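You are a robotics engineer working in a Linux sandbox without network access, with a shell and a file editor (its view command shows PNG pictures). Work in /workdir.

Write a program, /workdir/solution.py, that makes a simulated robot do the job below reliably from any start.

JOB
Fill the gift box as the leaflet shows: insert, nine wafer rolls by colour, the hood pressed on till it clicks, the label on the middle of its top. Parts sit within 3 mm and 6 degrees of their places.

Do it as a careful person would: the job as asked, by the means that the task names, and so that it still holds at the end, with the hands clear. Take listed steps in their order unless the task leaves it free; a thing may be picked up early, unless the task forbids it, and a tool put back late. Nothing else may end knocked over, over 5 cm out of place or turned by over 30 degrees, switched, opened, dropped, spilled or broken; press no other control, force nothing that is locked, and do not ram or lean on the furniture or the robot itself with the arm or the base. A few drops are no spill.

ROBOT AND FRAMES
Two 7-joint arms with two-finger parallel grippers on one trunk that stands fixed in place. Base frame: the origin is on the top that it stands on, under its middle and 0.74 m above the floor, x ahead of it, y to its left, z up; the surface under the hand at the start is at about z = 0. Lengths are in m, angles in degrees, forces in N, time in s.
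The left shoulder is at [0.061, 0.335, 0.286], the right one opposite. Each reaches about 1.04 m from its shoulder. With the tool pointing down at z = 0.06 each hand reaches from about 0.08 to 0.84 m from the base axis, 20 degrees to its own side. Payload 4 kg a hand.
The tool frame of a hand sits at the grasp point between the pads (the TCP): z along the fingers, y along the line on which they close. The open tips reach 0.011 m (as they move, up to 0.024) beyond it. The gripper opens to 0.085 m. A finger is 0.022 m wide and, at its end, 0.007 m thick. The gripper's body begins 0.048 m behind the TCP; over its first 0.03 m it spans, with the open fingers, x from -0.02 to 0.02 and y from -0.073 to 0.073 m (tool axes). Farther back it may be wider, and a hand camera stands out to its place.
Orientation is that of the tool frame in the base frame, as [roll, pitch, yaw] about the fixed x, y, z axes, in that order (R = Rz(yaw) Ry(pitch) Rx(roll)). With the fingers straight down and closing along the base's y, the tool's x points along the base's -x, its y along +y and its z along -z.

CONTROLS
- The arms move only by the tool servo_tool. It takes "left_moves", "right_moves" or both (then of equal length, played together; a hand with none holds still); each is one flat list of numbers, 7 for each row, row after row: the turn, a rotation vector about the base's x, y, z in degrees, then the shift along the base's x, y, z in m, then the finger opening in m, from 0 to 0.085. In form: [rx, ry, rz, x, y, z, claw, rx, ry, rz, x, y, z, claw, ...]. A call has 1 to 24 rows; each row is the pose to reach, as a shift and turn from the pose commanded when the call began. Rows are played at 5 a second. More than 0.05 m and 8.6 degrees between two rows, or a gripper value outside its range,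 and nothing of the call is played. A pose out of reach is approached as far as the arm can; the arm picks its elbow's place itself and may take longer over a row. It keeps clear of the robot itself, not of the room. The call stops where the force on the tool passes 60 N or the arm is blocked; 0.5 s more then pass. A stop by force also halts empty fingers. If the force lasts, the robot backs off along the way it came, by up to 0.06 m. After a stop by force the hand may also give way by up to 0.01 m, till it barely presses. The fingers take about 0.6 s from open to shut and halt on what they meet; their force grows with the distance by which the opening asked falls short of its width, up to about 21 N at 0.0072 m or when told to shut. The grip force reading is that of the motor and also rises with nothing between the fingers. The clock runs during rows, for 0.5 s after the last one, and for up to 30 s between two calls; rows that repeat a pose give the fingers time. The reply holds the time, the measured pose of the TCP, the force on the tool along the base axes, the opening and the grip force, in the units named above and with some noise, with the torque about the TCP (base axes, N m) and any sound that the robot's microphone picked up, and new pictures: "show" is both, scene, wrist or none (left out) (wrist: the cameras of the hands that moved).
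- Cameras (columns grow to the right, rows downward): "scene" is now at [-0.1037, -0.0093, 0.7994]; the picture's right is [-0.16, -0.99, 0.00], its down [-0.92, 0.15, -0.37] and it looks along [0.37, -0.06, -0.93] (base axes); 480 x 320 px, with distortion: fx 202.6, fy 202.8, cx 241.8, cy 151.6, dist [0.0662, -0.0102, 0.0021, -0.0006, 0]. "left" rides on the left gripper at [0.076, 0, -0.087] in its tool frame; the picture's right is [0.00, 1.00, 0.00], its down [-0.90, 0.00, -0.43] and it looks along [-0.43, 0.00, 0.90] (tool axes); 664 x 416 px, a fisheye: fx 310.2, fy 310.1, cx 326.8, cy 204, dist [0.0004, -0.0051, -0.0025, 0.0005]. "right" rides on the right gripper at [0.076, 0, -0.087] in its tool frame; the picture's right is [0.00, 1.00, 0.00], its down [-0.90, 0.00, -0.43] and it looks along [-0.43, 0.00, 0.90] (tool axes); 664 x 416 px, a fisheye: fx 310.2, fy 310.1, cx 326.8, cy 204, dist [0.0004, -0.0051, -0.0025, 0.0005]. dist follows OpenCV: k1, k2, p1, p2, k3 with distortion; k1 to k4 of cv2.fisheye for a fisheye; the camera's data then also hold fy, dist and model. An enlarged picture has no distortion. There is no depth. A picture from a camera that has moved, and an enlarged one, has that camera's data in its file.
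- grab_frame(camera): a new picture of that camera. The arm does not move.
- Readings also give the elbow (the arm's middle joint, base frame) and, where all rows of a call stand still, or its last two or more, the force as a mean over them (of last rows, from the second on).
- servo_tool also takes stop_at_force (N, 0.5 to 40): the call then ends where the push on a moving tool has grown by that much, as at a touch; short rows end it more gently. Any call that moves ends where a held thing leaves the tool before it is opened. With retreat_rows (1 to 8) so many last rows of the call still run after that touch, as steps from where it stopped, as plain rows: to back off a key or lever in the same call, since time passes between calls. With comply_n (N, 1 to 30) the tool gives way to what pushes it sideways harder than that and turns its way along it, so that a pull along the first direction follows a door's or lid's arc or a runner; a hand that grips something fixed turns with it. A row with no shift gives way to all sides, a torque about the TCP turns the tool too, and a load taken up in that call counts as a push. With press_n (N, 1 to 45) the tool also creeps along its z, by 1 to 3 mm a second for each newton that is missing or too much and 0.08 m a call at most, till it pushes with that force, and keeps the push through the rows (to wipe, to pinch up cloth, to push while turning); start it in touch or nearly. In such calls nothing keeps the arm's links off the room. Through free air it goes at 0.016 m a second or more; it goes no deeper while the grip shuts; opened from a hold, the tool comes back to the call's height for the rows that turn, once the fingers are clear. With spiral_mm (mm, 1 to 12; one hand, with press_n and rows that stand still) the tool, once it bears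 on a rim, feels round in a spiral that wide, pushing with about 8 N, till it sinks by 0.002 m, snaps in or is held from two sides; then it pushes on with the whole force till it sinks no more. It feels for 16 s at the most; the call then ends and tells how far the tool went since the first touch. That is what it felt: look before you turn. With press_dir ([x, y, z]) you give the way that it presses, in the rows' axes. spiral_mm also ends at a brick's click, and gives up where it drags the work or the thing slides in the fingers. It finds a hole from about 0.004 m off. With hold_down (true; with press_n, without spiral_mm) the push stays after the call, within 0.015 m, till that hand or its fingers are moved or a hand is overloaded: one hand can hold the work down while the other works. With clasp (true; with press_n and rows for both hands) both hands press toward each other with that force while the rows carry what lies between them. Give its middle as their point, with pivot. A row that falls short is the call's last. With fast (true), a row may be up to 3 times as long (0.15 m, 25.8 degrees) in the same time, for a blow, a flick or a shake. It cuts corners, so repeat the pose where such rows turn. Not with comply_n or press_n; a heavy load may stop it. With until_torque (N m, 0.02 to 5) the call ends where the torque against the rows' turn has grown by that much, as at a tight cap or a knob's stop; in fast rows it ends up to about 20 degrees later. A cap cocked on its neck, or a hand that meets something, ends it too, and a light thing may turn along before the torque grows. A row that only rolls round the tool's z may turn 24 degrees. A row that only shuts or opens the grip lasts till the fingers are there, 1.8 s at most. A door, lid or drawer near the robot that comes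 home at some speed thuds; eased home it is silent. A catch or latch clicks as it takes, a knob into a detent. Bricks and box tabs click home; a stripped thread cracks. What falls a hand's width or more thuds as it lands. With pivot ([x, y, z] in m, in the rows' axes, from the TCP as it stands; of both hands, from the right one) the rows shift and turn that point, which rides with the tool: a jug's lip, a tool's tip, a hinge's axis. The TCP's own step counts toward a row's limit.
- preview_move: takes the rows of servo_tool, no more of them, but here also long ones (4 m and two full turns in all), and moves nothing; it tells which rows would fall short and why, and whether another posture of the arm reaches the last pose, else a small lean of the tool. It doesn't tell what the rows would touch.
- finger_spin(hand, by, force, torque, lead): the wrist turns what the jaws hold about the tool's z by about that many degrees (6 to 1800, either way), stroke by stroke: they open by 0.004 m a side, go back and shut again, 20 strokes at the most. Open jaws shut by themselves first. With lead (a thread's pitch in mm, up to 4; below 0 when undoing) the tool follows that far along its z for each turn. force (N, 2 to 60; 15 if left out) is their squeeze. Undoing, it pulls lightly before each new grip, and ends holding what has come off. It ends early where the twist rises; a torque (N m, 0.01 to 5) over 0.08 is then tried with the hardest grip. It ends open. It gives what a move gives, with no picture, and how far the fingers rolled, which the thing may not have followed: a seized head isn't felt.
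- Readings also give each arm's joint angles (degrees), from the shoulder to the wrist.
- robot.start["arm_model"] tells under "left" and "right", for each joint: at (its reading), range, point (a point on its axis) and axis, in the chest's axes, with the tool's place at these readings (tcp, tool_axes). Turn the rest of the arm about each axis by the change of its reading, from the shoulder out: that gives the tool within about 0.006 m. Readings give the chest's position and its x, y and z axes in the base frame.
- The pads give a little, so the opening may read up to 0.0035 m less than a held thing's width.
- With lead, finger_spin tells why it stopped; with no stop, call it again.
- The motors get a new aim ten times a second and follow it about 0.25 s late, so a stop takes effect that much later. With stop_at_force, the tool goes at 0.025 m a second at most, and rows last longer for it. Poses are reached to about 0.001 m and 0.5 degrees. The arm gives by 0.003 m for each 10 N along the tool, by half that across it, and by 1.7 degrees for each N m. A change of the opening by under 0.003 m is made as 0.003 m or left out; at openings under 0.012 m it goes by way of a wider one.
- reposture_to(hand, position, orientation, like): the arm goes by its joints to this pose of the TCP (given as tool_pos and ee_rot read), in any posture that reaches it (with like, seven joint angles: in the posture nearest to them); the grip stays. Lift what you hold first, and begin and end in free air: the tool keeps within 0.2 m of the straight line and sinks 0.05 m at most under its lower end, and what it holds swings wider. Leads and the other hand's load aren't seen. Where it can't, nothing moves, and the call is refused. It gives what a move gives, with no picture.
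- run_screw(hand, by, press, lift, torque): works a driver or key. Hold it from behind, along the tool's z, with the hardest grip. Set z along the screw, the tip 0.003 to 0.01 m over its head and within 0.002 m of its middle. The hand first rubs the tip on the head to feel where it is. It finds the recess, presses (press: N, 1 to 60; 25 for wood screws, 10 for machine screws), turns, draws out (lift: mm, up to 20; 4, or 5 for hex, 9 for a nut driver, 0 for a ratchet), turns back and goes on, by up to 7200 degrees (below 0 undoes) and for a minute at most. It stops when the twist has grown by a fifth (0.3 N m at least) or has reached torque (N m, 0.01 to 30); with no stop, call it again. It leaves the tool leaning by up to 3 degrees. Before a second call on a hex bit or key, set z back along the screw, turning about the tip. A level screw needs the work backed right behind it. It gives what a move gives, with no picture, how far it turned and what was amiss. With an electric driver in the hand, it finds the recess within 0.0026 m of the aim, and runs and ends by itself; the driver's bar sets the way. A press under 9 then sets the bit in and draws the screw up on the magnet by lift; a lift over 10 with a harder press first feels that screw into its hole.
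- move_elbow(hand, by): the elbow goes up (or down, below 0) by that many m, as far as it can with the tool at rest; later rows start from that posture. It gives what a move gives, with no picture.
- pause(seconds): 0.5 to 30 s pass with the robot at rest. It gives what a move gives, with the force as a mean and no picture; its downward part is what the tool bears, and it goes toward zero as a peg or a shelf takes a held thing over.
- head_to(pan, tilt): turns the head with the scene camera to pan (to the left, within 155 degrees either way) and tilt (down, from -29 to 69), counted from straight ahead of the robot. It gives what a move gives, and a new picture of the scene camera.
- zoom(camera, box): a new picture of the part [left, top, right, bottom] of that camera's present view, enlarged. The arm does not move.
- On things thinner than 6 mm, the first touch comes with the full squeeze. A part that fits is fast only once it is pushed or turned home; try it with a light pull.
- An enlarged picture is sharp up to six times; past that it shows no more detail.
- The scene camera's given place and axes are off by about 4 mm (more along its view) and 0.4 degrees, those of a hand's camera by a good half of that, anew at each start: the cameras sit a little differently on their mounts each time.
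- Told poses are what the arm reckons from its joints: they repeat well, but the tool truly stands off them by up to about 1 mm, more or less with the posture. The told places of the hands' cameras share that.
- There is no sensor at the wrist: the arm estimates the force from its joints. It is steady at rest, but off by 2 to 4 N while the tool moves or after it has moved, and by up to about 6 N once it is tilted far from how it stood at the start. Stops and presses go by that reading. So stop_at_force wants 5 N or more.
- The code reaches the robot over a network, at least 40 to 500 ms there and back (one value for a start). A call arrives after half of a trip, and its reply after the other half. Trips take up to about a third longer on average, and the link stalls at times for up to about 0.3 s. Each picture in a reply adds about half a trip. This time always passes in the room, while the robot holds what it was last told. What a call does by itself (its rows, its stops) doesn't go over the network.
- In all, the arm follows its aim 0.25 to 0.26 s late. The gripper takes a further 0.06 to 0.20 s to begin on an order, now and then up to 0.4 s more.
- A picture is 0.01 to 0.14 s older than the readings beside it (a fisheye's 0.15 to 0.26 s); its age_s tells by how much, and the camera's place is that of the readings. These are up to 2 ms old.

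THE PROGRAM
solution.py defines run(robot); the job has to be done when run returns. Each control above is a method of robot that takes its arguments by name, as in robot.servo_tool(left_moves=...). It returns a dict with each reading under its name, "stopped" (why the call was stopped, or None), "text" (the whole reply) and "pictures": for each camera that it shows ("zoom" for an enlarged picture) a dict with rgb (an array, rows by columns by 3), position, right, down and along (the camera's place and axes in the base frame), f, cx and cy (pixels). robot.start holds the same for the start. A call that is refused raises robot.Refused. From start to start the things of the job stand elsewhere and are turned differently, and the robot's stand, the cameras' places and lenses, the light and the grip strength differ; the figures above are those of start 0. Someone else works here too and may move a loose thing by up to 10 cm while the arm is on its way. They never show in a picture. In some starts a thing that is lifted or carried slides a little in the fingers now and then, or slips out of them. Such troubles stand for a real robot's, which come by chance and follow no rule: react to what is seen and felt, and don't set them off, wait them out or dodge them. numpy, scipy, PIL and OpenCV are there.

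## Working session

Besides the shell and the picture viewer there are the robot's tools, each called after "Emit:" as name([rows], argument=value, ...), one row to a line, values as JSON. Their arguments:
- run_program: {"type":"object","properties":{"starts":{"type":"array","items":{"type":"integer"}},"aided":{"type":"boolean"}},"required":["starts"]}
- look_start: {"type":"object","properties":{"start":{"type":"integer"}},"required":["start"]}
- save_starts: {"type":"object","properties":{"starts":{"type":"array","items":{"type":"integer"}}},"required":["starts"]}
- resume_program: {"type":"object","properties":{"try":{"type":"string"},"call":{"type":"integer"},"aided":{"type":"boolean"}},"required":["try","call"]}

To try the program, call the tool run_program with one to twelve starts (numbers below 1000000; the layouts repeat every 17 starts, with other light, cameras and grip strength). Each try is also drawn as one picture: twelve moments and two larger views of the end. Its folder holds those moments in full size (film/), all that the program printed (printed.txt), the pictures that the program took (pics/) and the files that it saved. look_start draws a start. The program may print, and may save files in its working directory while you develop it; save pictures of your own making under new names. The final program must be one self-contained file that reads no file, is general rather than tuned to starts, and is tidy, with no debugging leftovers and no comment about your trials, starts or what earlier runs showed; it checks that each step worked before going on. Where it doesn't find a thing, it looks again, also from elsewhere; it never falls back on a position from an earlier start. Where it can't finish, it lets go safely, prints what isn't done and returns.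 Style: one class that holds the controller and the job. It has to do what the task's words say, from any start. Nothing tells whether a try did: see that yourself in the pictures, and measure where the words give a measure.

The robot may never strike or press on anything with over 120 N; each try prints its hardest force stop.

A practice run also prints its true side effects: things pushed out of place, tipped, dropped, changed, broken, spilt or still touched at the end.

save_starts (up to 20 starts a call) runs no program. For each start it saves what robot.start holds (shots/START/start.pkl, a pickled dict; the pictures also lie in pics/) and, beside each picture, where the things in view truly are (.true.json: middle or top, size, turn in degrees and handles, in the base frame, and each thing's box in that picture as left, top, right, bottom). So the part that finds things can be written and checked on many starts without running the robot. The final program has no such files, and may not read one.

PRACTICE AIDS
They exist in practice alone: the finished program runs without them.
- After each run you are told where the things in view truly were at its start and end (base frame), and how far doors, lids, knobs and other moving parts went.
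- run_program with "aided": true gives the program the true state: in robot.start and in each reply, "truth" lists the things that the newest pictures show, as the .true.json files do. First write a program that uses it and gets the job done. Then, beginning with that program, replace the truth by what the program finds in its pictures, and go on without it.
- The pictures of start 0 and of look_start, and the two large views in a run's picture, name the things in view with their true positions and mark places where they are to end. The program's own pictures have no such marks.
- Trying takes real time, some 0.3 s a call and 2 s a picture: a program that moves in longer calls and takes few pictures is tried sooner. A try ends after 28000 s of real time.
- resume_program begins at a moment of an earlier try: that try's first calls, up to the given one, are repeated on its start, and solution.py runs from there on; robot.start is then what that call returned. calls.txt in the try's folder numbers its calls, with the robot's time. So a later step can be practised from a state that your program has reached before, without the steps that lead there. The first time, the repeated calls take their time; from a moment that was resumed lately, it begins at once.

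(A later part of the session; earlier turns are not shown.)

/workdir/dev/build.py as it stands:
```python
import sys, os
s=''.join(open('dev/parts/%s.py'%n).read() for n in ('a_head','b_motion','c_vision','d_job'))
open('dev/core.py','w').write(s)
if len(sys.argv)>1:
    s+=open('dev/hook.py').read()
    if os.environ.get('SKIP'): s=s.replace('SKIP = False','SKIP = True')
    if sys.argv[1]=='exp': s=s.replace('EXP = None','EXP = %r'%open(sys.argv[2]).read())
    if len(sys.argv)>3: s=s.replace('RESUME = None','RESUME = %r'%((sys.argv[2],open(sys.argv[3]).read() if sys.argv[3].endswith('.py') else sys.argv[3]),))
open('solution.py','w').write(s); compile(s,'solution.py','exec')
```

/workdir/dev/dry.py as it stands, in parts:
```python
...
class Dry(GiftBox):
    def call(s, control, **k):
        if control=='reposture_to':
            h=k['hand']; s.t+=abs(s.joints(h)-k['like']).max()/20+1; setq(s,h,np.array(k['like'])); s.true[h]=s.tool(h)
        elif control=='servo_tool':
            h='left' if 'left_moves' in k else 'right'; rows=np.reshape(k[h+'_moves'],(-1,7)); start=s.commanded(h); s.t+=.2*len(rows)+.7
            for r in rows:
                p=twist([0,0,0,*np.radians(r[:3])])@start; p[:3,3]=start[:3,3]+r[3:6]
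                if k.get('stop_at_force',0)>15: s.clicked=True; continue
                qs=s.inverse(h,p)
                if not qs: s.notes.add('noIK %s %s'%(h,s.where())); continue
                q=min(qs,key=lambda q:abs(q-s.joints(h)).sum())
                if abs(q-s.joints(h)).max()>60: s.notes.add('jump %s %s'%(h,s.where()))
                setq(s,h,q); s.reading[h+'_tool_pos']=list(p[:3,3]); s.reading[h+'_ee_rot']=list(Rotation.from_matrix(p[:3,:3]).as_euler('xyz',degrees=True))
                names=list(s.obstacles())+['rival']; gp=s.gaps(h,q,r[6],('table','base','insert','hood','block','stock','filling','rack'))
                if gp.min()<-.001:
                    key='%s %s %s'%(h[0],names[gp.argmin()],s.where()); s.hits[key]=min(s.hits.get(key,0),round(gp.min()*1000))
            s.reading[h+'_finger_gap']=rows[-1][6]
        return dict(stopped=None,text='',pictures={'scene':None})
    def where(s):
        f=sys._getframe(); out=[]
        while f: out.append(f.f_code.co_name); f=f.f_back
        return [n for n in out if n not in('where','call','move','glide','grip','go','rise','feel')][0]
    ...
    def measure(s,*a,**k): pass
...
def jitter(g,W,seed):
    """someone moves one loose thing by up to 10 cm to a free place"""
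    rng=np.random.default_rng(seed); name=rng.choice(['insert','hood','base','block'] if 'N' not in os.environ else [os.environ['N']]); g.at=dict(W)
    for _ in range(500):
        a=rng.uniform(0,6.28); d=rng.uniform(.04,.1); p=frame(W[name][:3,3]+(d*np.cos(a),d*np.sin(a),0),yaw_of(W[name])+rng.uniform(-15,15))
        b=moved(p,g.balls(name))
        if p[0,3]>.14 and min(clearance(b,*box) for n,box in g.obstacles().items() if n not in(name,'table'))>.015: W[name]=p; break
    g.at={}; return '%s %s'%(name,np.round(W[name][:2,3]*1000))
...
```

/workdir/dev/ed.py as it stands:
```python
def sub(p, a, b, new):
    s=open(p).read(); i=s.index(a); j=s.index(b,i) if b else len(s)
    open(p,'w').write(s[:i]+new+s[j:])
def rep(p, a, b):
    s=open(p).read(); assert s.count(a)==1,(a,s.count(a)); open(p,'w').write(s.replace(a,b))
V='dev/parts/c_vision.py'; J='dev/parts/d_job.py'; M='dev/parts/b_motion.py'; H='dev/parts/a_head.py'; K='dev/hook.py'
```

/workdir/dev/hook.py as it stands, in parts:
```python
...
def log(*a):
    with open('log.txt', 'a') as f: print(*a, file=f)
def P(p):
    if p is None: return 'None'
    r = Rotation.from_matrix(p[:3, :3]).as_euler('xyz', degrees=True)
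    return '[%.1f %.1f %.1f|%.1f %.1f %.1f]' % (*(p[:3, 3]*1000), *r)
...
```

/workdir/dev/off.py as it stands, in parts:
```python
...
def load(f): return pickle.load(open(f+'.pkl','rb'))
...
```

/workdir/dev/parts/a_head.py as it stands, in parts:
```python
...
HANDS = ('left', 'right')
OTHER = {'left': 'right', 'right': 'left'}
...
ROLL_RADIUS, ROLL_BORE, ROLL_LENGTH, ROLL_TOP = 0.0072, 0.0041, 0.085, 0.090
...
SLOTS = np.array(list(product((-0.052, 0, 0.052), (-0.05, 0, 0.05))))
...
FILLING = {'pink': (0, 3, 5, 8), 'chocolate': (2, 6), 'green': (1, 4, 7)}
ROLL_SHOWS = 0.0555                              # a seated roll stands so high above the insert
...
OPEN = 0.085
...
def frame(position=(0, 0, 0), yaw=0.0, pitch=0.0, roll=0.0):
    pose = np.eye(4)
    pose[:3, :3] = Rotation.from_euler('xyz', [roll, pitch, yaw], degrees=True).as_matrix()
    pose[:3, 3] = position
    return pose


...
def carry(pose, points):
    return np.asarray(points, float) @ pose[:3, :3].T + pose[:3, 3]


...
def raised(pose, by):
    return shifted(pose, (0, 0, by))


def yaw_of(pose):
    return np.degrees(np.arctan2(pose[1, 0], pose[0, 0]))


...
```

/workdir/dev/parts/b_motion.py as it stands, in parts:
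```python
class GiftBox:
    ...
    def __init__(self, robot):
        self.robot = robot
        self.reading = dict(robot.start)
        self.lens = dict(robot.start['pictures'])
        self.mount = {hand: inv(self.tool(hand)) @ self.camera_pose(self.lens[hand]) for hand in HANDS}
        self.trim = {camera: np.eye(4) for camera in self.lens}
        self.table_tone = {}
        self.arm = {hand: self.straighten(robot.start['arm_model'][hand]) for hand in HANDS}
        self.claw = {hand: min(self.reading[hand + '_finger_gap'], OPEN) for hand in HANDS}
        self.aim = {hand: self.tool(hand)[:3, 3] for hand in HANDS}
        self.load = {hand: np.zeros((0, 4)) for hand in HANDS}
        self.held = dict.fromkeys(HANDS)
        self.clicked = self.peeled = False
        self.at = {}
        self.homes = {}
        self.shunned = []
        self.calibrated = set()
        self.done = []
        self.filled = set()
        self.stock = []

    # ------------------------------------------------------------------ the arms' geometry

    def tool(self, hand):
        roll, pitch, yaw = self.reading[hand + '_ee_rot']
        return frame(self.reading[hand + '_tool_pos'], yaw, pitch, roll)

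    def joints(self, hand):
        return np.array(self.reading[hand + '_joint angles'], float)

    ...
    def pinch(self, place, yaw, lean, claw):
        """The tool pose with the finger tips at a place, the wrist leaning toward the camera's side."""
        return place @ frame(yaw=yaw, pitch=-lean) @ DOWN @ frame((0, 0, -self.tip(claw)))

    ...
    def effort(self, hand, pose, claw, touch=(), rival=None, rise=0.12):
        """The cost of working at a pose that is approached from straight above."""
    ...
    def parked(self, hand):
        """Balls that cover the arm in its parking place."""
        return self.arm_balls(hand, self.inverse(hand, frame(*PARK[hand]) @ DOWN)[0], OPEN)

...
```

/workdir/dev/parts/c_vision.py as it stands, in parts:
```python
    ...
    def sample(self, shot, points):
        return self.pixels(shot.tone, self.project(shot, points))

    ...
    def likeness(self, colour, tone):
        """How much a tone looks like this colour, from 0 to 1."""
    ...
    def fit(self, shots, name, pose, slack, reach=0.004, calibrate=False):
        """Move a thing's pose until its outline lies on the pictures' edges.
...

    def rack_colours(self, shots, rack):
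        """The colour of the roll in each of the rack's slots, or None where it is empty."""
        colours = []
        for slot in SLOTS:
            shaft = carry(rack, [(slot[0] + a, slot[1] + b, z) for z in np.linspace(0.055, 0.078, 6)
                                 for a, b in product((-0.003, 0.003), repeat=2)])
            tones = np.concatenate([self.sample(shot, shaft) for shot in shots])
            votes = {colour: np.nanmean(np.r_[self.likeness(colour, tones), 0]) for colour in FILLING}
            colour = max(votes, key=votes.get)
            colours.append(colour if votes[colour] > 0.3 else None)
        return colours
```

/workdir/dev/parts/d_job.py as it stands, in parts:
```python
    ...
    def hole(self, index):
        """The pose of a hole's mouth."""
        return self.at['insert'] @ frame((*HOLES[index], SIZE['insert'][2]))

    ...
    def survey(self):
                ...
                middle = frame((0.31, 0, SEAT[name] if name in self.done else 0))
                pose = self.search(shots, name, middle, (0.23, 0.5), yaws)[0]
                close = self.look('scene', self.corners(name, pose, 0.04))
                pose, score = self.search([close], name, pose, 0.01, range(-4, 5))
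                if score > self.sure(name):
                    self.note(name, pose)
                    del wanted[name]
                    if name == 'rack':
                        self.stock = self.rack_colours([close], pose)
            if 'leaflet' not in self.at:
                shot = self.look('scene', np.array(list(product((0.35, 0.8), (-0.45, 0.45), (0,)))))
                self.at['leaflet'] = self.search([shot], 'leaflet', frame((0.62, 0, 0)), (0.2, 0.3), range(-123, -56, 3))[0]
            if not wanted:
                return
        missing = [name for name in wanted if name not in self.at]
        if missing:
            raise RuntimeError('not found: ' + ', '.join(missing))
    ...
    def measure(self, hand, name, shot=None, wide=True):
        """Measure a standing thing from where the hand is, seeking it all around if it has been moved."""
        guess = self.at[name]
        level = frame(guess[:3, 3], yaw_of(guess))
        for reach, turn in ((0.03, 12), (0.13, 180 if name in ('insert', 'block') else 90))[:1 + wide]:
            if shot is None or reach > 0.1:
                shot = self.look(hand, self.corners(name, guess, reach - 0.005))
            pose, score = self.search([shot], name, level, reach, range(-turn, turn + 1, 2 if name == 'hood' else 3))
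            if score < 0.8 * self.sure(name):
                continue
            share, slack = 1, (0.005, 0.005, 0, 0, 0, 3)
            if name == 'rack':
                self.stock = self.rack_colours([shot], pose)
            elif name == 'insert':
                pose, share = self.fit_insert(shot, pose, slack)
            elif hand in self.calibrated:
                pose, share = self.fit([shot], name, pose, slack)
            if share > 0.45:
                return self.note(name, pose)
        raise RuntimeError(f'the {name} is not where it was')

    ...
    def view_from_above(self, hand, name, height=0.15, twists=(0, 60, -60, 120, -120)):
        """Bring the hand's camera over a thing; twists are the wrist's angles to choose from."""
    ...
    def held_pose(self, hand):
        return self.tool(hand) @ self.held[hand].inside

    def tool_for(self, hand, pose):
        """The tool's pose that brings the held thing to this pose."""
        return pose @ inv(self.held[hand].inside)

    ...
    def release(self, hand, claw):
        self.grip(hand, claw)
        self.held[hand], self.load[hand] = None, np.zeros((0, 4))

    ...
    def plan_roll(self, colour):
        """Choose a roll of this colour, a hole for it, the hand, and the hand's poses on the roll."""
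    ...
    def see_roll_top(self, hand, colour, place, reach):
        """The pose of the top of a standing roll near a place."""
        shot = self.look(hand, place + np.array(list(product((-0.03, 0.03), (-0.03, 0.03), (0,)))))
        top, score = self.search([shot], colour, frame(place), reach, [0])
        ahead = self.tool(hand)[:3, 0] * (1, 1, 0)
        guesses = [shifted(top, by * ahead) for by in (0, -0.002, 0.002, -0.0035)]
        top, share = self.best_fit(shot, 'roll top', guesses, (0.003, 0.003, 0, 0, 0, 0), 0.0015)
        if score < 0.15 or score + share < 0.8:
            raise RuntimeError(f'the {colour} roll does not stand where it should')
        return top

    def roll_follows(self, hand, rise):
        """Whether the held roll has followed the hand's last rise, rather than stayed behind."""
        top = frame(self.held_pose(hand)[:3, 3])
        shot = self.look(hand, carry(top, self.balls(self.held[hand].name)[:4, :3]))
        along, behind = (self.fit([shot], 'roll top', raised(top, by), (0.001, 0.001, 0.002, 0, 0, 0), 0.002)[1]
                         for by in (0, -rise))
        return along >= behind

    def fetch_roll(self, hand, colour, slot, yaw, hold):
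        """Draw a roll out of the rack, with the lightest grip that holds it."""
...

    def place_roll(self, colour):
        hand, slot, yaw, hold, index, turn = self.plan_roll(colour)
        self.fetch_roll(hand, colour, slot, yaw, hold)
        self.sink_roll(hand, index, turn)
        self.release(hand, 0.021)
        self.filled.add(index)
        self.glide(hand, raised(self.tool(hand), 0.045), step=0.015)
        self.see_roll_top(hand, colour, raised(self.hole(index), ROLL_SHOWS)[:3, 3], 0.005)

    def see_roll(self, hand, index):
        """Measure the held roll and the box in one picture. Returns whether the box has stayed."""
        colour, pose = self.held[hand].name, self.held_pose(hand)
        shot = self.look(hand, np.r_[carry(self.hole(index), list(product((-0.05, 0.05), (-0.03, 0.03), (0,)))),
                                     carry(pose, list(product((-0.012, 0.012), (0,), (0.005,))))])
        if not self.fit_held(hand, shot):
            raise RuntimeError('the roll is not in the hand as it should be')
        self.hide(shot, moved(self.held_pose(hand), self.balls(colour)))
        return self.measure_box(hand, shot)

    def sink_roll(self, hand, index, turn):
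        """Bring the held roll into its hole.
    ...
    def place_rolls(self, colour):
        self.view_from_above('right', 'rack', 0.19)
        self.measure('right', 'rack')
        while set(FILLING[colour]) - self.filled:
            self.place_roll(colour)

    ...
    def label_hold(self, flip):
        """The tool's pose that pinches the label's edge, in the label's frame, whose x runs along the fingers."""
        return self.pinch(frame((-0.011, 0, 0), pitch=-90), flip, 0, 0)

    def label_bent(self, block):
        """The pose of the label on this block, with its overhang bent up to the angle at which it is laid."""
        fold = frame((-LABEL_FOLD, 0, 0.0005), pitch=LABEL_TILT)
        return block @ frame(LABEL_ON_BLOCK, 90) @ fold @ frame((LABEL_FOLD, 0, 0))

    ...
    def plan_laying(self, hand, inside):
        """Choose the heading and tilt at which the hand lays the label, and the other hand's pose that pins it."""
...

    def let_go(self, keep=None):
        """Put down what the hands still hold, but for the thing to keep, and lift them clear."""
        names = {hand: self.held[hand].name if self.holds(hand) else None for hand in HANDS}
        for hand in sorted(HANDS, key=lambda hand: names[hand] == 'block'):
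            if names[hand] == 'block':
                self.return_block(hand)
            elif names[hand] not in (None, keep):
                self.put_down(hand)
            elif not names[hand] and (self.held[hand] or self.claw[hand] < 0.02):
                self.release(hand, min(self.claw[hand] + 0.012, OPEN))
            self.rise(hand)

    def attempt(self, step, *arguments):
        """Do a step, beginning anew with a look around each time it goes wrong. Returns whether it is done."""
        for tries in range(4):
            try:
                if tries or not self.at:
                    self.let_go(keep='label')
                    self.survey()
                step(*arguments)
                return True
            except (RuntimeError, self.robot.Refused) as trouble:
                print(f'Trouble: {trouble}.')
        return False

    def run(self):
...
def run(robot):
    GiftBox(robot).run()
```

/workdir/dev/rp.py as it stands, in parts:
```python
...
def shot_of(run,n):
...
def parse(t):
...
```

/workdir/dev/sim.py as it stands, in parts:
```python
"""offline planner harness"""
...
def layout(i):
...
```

```bash
cd /workdir && cat > /tmp/d1.py <<'EOF'
import sys; sys.argv=['x']
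exec(open('dev/dry.py').read())
import traceback
class D2(Dry):
    def feel(s,h,*p):
        r=super().feel(h,*p); print('feel',r,s.tool(h)[:3,3],s.tool_for(h,p[-1])[:3,3],s.joints(h),s.notes); return r
    def glide(s,h,*p,**k):
        try: return super().glide(h,*p,**k)
        except RuntimeError: print('glide',s.where(),s.tool(h)[:3,3],p[-1][:3,3],s.joints(h),s.notes); raise
for i in (0,3):
    g0=layout(i); g=D2(g0.robot); g.world=g0.at; g.t=0; g.notes=set(); g.hits={}; g.true={}; g.run()
EOF
python /tmp/d1.py | cut -c1-200 | head -20; grep -n "def \|^class " dev/dry.py | head -5;  grep -n "continue" dev/dry.py | cut -c1-150
```

```text
feel False [0.235 0.02  0.071] [0.236 0.018 0.045] [ 63.224  31.52    0.    115.551   0.013  32.926  52.768] set()
feel False [0.236 0.018 0.071] [0.236 0.017 0.045] [ 63.048  31.445   0.    115.721   0.013  32.83   52.944] set()
feel False [0.236 0.017 0.071] [0.237 0.015 0.045] [ 62.872  31.371   0.    115.891   0.013  32.734  53.12 ] set()
Trouble: the insert does not go into the base.
feel True [ 0.247 -0.006  0.045] [ 0.247 -0.006  0.045] [  59.763   33.801    0.     119.708   -0.015   26.495 -123.746] set()
feel True [ 0.247 -0.006  0.089] [ 0.247 -0.006  0.089] [ 60.674  28.765   0.    115.795  -0.009  35.443   3.333] set()
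The gift box is filled, shut and labelled.
feel True [ 0.212 -0.069  0.047] [ 0.212 -0.069  0.047] [  65.622   34.97     0.     120.025    9.356   39.197 -164.609] set()
feel True [ 0.212 -0.075  0.089] [ 0.212 -0.075  0.089] [  59.062   21.307    0.     131.353    0.005   27.339 -150.062] set()
glide slide_block [0.328 0.019 0.032] [0.322 0.072 0.036] [  52.335   40.275    0.     107.342    0.004   32.383 -156.334] set()
Trouble: the right hand did not get through: out of reach.
glide slide_block [0.328 0.019 0.032] [0.322 0.072 0.036] [  52.335   40.275    0.     107.342    0.004   32.383 -156.334] set()
Trouble: the right hand did not get through: out of reach.
glide slide_block [0.328 0.019 0.032] [0.322 0.072 0.036] [  52.335   40.275    0.     107.342    0.004   32.383 -156.334] set()
Trouble: the right hand did not get through: out of reach.
glide slide_block [0.328 0.019 0.032] [0.322 0.072 0.036] [  52.335   40.275    0.     107.342    0.004   32.383 -156.334] set()
Trouble: the right hand did not get through: out of reach.
Not done: label, pressing the label
4:class Dry(GiftBox):
5:    def call(s, control, **k):
23:    def where(s):
27:    def unfold(s): parked(s); s.aim={h:s.tool(h)[:3,3] for h in HANDS}
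28:    def look(s,*a): return None
12:                if k.get('stop_at_force',0)>15: s.clicked=True; continue
14:                if not qs: s.notes.add('noIK %s %s'%(h,s.where())); continue
```

```bash
cd /workdir && sed -i 's/start=s.commanded(h); s.t+=/start=s.tool(h); s.t+=/' dev/dry.py && cat > dev/dry.sh <<'EOF'
# dry.sh "args1" "args2": two rehearsal processes; prints only what is not plain OK
(timeout 3000 python dev/dry.py $1 > /tmp/a.txt 2>&1 & timeout 3000 python dev/dry.py $2 > /tmp/b.txt 2>&1; wait); cat /tmp/a.txt /tmp/b.txt | grep -vE "OK +[0-9]+s/" | sed 's/Trouble: //g' | cut -c1-260; echo "plain OK: $(cat /tmp/a.txt /tmp/b.txt | grep -cE 'OK +[0-9]+s/') of $(cat /tmp/a.txt /tmp/b.txt | wc -l)"
EOF
bash dev/dry.sh "0 3 7 $(for i in $(seq 0 16); do echo -n "$i:1 "; done)" "$(for i in $(seq 0 16); do echo -n "$i:2 "; done)"
```

```text
1:1 block [434. -87.] OK   {'r rival place_label': -1} 655s/13s
2:1 base [295. -15.] OK   {'l rival place_label': -2} 693s/12s
5:1 block [312. 179.] FAIL label, pressing the  ['the hands find no way to peel the label off.']   557s/9s
9:1 block [478.  55.] OK   {'l rival place_label': -1} 658s/31s
15:1 block [359. 112.] OK   {'l rival place_label': -1} 630s/15s
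5:2 block [415.  75.] OK   {'l rival place_label': -1} 683s/20s
6:2 base [264. -19.] OK   {'l rival place_label': -2} 656s/20s
plain OK: 30 of 37
```

```bash
cd /workdir && cat > /tmp/d2.py <<'EOF'
import sys; sys.argv=['x']
exec(open('dev/dry.py').read())
class D2(Dry):
    def plan_peeling(s):
        print({k:(np.round(v[:2,3]*1000),round(yaw_of(v))) for k,v in s.at.items()})
        home=s.at['block']
        for holder in HANDS:
            hand=OTHER[holder]
            print(holder,sorted(round(min(9999,s.effort(holder,home@s.pinch(frame((0,back,.02)),yaw,lean,.07),OPEN,('block',),s.parked(hand)))) for yaw,lean,back in product((-90,90),(0,10,-10,20,-20),(-.014,-.004,.006)))[:6], 'laying',[round(s.plan_laying(hand,inv(s.label_hold(f)))[0]) for f in (90,-90)])
            for flip in (90,-90):
                ok=[(round(x*1000),round(y*1000),t) for x,y,t in product((0,-.03,-.06,.03),np.arange(-5,6)*.03,range(-180,180,20)) if s.effort(hand,s.label_bent(frame(home[:3,3]+(x,y,0),yaw_of(home)+t))@s.label_hold(flip),.016,('block',),s.parked(holder),.08)<200]
                print(' flip',flip,len(ok),sorted(ok,key=lambda o:np.hypot(o[0],o[1])+abs(o[2])/2)[:6])
        raise SystemExit
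g0=layout(5); g=D2(g0.robot); g.world=g0.at; g.t=0; g.notes=set(); g.hits={}; g.true={}; jitter(g,g.world,17+5); g.run()
EOF
python /tmp/d2.py | cut -c1-300
```

```text
{'base': (array([264.,  66.]), -173), 'block': (array([312., 179.]), -84), 'leaflet': (array([562.,  38.]), -92), 'rack': (array([ 265., -120.]), -90), 'insert': (array([264.,  66.]), -173), 'hood': (array([264.,  66.]), -173)}
left [1096, 1096, 1096, 1097, 1097, 1097] laying [59, 59]
 flip 90 4 [(30, -120, 100), (30, 120, 100), (30, -150, 100), (30, 150, 100)]
 flip -90 2 [(30, -120, 100), (30, -150, 100)]
right [1090, 1091, 1092, 1092, 1093, 1093] laying [76, 76]
 flip 90 128 [(0, 0, -100), (0, 0, -120), (0, 0, -140), (0, 30, -80), (30, 0, -80), (0, -30, -100)]
 flip -90 119 [(0, 0, -100), (0, 0, -120), (0, 0, -140), (0, 30, -80), (30, 0, -80), (0, -30, -100)]
```

```bash
cd /workdir && cat > dev/t3.py <<'EOF'
exec(open('dev/rp.py').read())
for run in sys.argv[1:]:
    out=[]; last=None
    for l in open(run+'/log.txt'):
        if l.startswith(('> fetch_roll','> sink_roll')): last=l[2:6]
        m=re.match(r'  z(\d+) stays (\w+)',l)
        if m:
            g,s=shot_of(run,int(m[1])); g.held=pickle.load(open('%s/z%03d.pkl'%(run,int(m[1])),'rb'))['held']; h=s.camera
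            top=frame(g.held_pose(h)[:3,3]); rise=-.008 if last=='sink' else .016
            a,b=(g.fit([s],'roll top',raised(top,by),(.001,.001,.002,0,0,0),.002)[1] for by in (0,-rise))
            out.append('%s%s%s %.2f/%.2f'%(g.held[h].name[0],'v' if rise<0 else '^','' if m[2]=='True' else '(NO)',a,b))
    print(run[5:],' '.join(out))
g,s=shot_of('runs/038_start6',74); g.look=lambda *a:s; print(P(g.see_roll_top('right','pink',np.array([.160,-.216,.09]),.014)))
g,s=shot_of('runs/038_start6',82); g.look=lambda *a:s; print(P(g.see_roll_top('right','pink',np.array([.160,-.216,.09]),.014)))
EOF
python dev/t3.py runs/038_start{2,6,7} runs/041_start10
```

```text
038_start2 p^ 0.78/0.00 pv 0.89/0.00 p^ 0.79/0.00 pv 0.84/0.00 p^ 0.78/0.00 pv 0.86/0.00 p^ 0.78/0.00 pv 0.89/0.00 c^ 0.81/0.38 cv 0.84/0.00 c^ 0.74/0.51 cv 0.92/0.00 g^ 0.76/0.00 gv 0.73/0.00 g^ 0.58/0.26 gv 0.49/0.00 g^ 0.46/0.00 gv 0.49/0.00
038_start6 p^(NO) 0.00/0.53 p^(NO) 0.00/0.63
038_start7 p^ 0.84/0.00 pv 0.86/0.00 p^ 0.89/0.00 pv 0.89/0.00 p^ 0.79/0.00 pv 0.92/0.00 p^ 0.66/0.00 pv 0.95/0.00 c^ 0.71/0.00 cv 0.92/0.00 c^ 0.71/0.00 cv 0.87/0.00 g^ 0.63/0.00 gv 0.59/0.00 g^ 0.65/0.00 gv 0.76/0.00 g^ 0.41/0.00 gv 0.54/0.30
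041_start10 p^ 0.86/0.00 p^(NO) 0.00/0.92 p^(NO) 0.00/0.87 p^ 0.89/0.00 p^ 0.89/0.00 p^ 0.92/0.00 g^ 0.92/0.00 g^ 0.73/0.00 g^ 0.89/0.00 p^ 0.78/0.00 p^(NO) 0.00/0.82 p^(NO) 0.00/0.82 c^ 0.65/0.54 c^ 0.68/0.53 c^ 0.70/0.58 g^ 0.79/0.00 g^ 0.68/0.00 g^ 0.68/0.00 p^ 0.79/0.00 p^ 0.68/0.00 p^ 0.76/0.00 c^ 0.89/0.29 c^ 0.78/0.29 c^ 0.84/0.45 g^ 0.63/0.00 g^ 0.53/0.00 g^ 0.54/0.00
[160.0 -215.6 90.0|0.0 0.0 0.0]
[159.9 -215.9 90.0|0.0 0.0 0.0]
```

```bash
cd /workdir && cat > /tmp/edit3.py <<'EOF'
exec(open('dev/ed.py').read())
rep(J,"return along >= behind","return along + 0.2 > behind")
sub(V,"    def rack_colours(",None,'''    def colour_under(self, shot, top):
        """The colour of the roll that stands with its top at this place, or None if there is none."""
        tones = self.sample(shot, top + np.array(list(product((-0.003, 0.003), (-0.003, 0.003),
                                                              np.linspace(-0.035, -0.012, 6)))))
        votes = {colour: np.nanmean(np.r_[self.likeness(colour, tones), 0]) for colour in FILLING}
        colour = max(votes, key=votes.get)
        return colour if votes[colour] > 0.3 else None

    def rack_colours(self, shot, rack):
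        return [self.colour_under(shot, carry(rack, (*slot, ROLL_TOP))) for slot in SLOTS]
''')
rep(J,"self.rack_colours([close], pose)","self.rack_colours(close, pose)")
rep(J,"self.rack_colours([shot], pose)","self.rack_colours(shot, pose)")
rep(J,"if score < 0.15 or score + share < 0.8:","if score + share < 0.8 or self.colour_under(shot, top[:3, 3]) != colour:")
sub(J,"    def place_roll(self","    def see_roll(self",'''    def place_roll(self, colour):
        if not any(self.held.values()):
            hand, slot, yaw, hold, index, turn = self.plan_roll(colour)
            self.errand = hand, index, turn
            self.fetch_roll(hand, colour, slot, yaw, hold)
        hand, index, turn = self.errand
        self.sink_roll(hand, index, turn)
        self.release(hand, 0.021)
        self.filled.add(index)
        self.glide(hand, raised(self.tool(hand), 0.045), step=0.015)
        self.see_roll_top(hand, colour, raised(self.hole(index), ROLL_SHOWS)[:3, 3], 0.005)

''')
rep(J,"""        self.view_from_above('right', 'rack', 0.19)
        self.measure('right', 'rack')
""","""        if not any(self.held.values()):
            self.view_from_above('right', 'rack', 0.19)
            self.measure('right', 'rack')
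""")
rep(M,"        self.stock = []\n","        self.stock = []\n        self.errand = None\n")
rep(J,"def let_go(self, keep=None):","def let_go(self, keep=()):")
rep(J,"but for the thing to keep,","but for the things to keep,")
rep(J,"elif names[hand] not in (None, keep):","elif names[hand] not in (None, *keep):")
rep(J,"self.let_go(keep='label')","self.let_go(keep=('label', *FILLING))")
rep(J,"for tries in range(4):","for tries in range(5):")
EOF
python /tmp/edit3.py && python dev/build.py dev && python dev/dry.py 4 && cat > dev/t4.py <<'EOF'
exec(open('dev/rp.py').read())
for run in sys.argv[1:]:
    out=[]
    for l in open(run+'/log.txt'):
        m=re.match(r'  z(\d+) search (pink|green|chocolate) ([\d.]+) (\[.*?\])',l)
        if m:
            g,s=shot_of(run,int(m[1])); top=parse(m[4])[:3,3]
            t=g.sample(s,top+np.array(list(product((-.003,.003),(-.003,.003),np.linspace(-.035,-.012,6)))))
            out.append(m[2][0]+'%.1f'%np.nanmean(g.likeness(m[2],t))+('' if g.colour_under(s,top)==m[2] else '!!'))
    print(run[5:],' '.join(out))
EOF
python dev/t4.py runs/038_start{2,6,7} runs/033_start{3,10} runs/019_start{9,16}
```

```text
4  OK    673s/16s
038_start2 p1.0 p1.0 p1.0 p1.0 p1.0 p1.0 p1.0 p1.0 c1.0 c1.0 c1.0 c1.0 g1.0 g1.0 g1.0 g1.0 g1.0 g1.0
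038_start6 p1.0 p1.0 p1.0 p1.0 p1.0 p1.0
038_start7 p1.0 p1.0 p1.0 p1.0 p1.0 p1.0 p1.0 p1.0 c1.0 c1.0 c1.0 c1.0 g1.0 g1.0 g1.0 g1.0 g1.0 g1.0
033_start3 p1.0 p1.0 p1.0 p1.0 p1.0 p1.0 p1.0 p1.0 p1.0 p1.0 c1.0 c1.0 c1.0 c1.0 g1.0 g1.0 g1.0 g1.0 g1.0 g1.0
033_start10 p1.0 p1.0 p1.0 p1.0 p1.0 p1.0 p1.0 p1.0 c1.0 c1.0 c0.9 c1.0 g1.0 g1.0 g1.0 g1.0 g1.0 g1.0
019_start9 p1.0 p1.0 p1.0 p1.0 p1.0 p1.0 p1.0 p1.0 c1.0 c1.0 c0.9 c1.0 g1.0 g1.0 g1.0 g1.0 g1.0 g1.0
019_start16 p1.0 p1.0 p1.0 p1.0 p1.0 p1.0 p1.0 p1.0 c1.0 c1.0 c1.0 c1.0 g1.0 g1.0 g1.0 g1.0 g1.0 g1.0
```

```bash
cd /workdir; wc -l dev/parts/*; ls runs | tail -5
```

```text
  147 dev/parts/a_head.py
  307 dev/parts/b_motion.py
  300 dev/parts/c_vision.py
  796 dev/parts/d_job.py
 1550 total
038_start6
038_start7
039_start10
040_start7
041_start10
```

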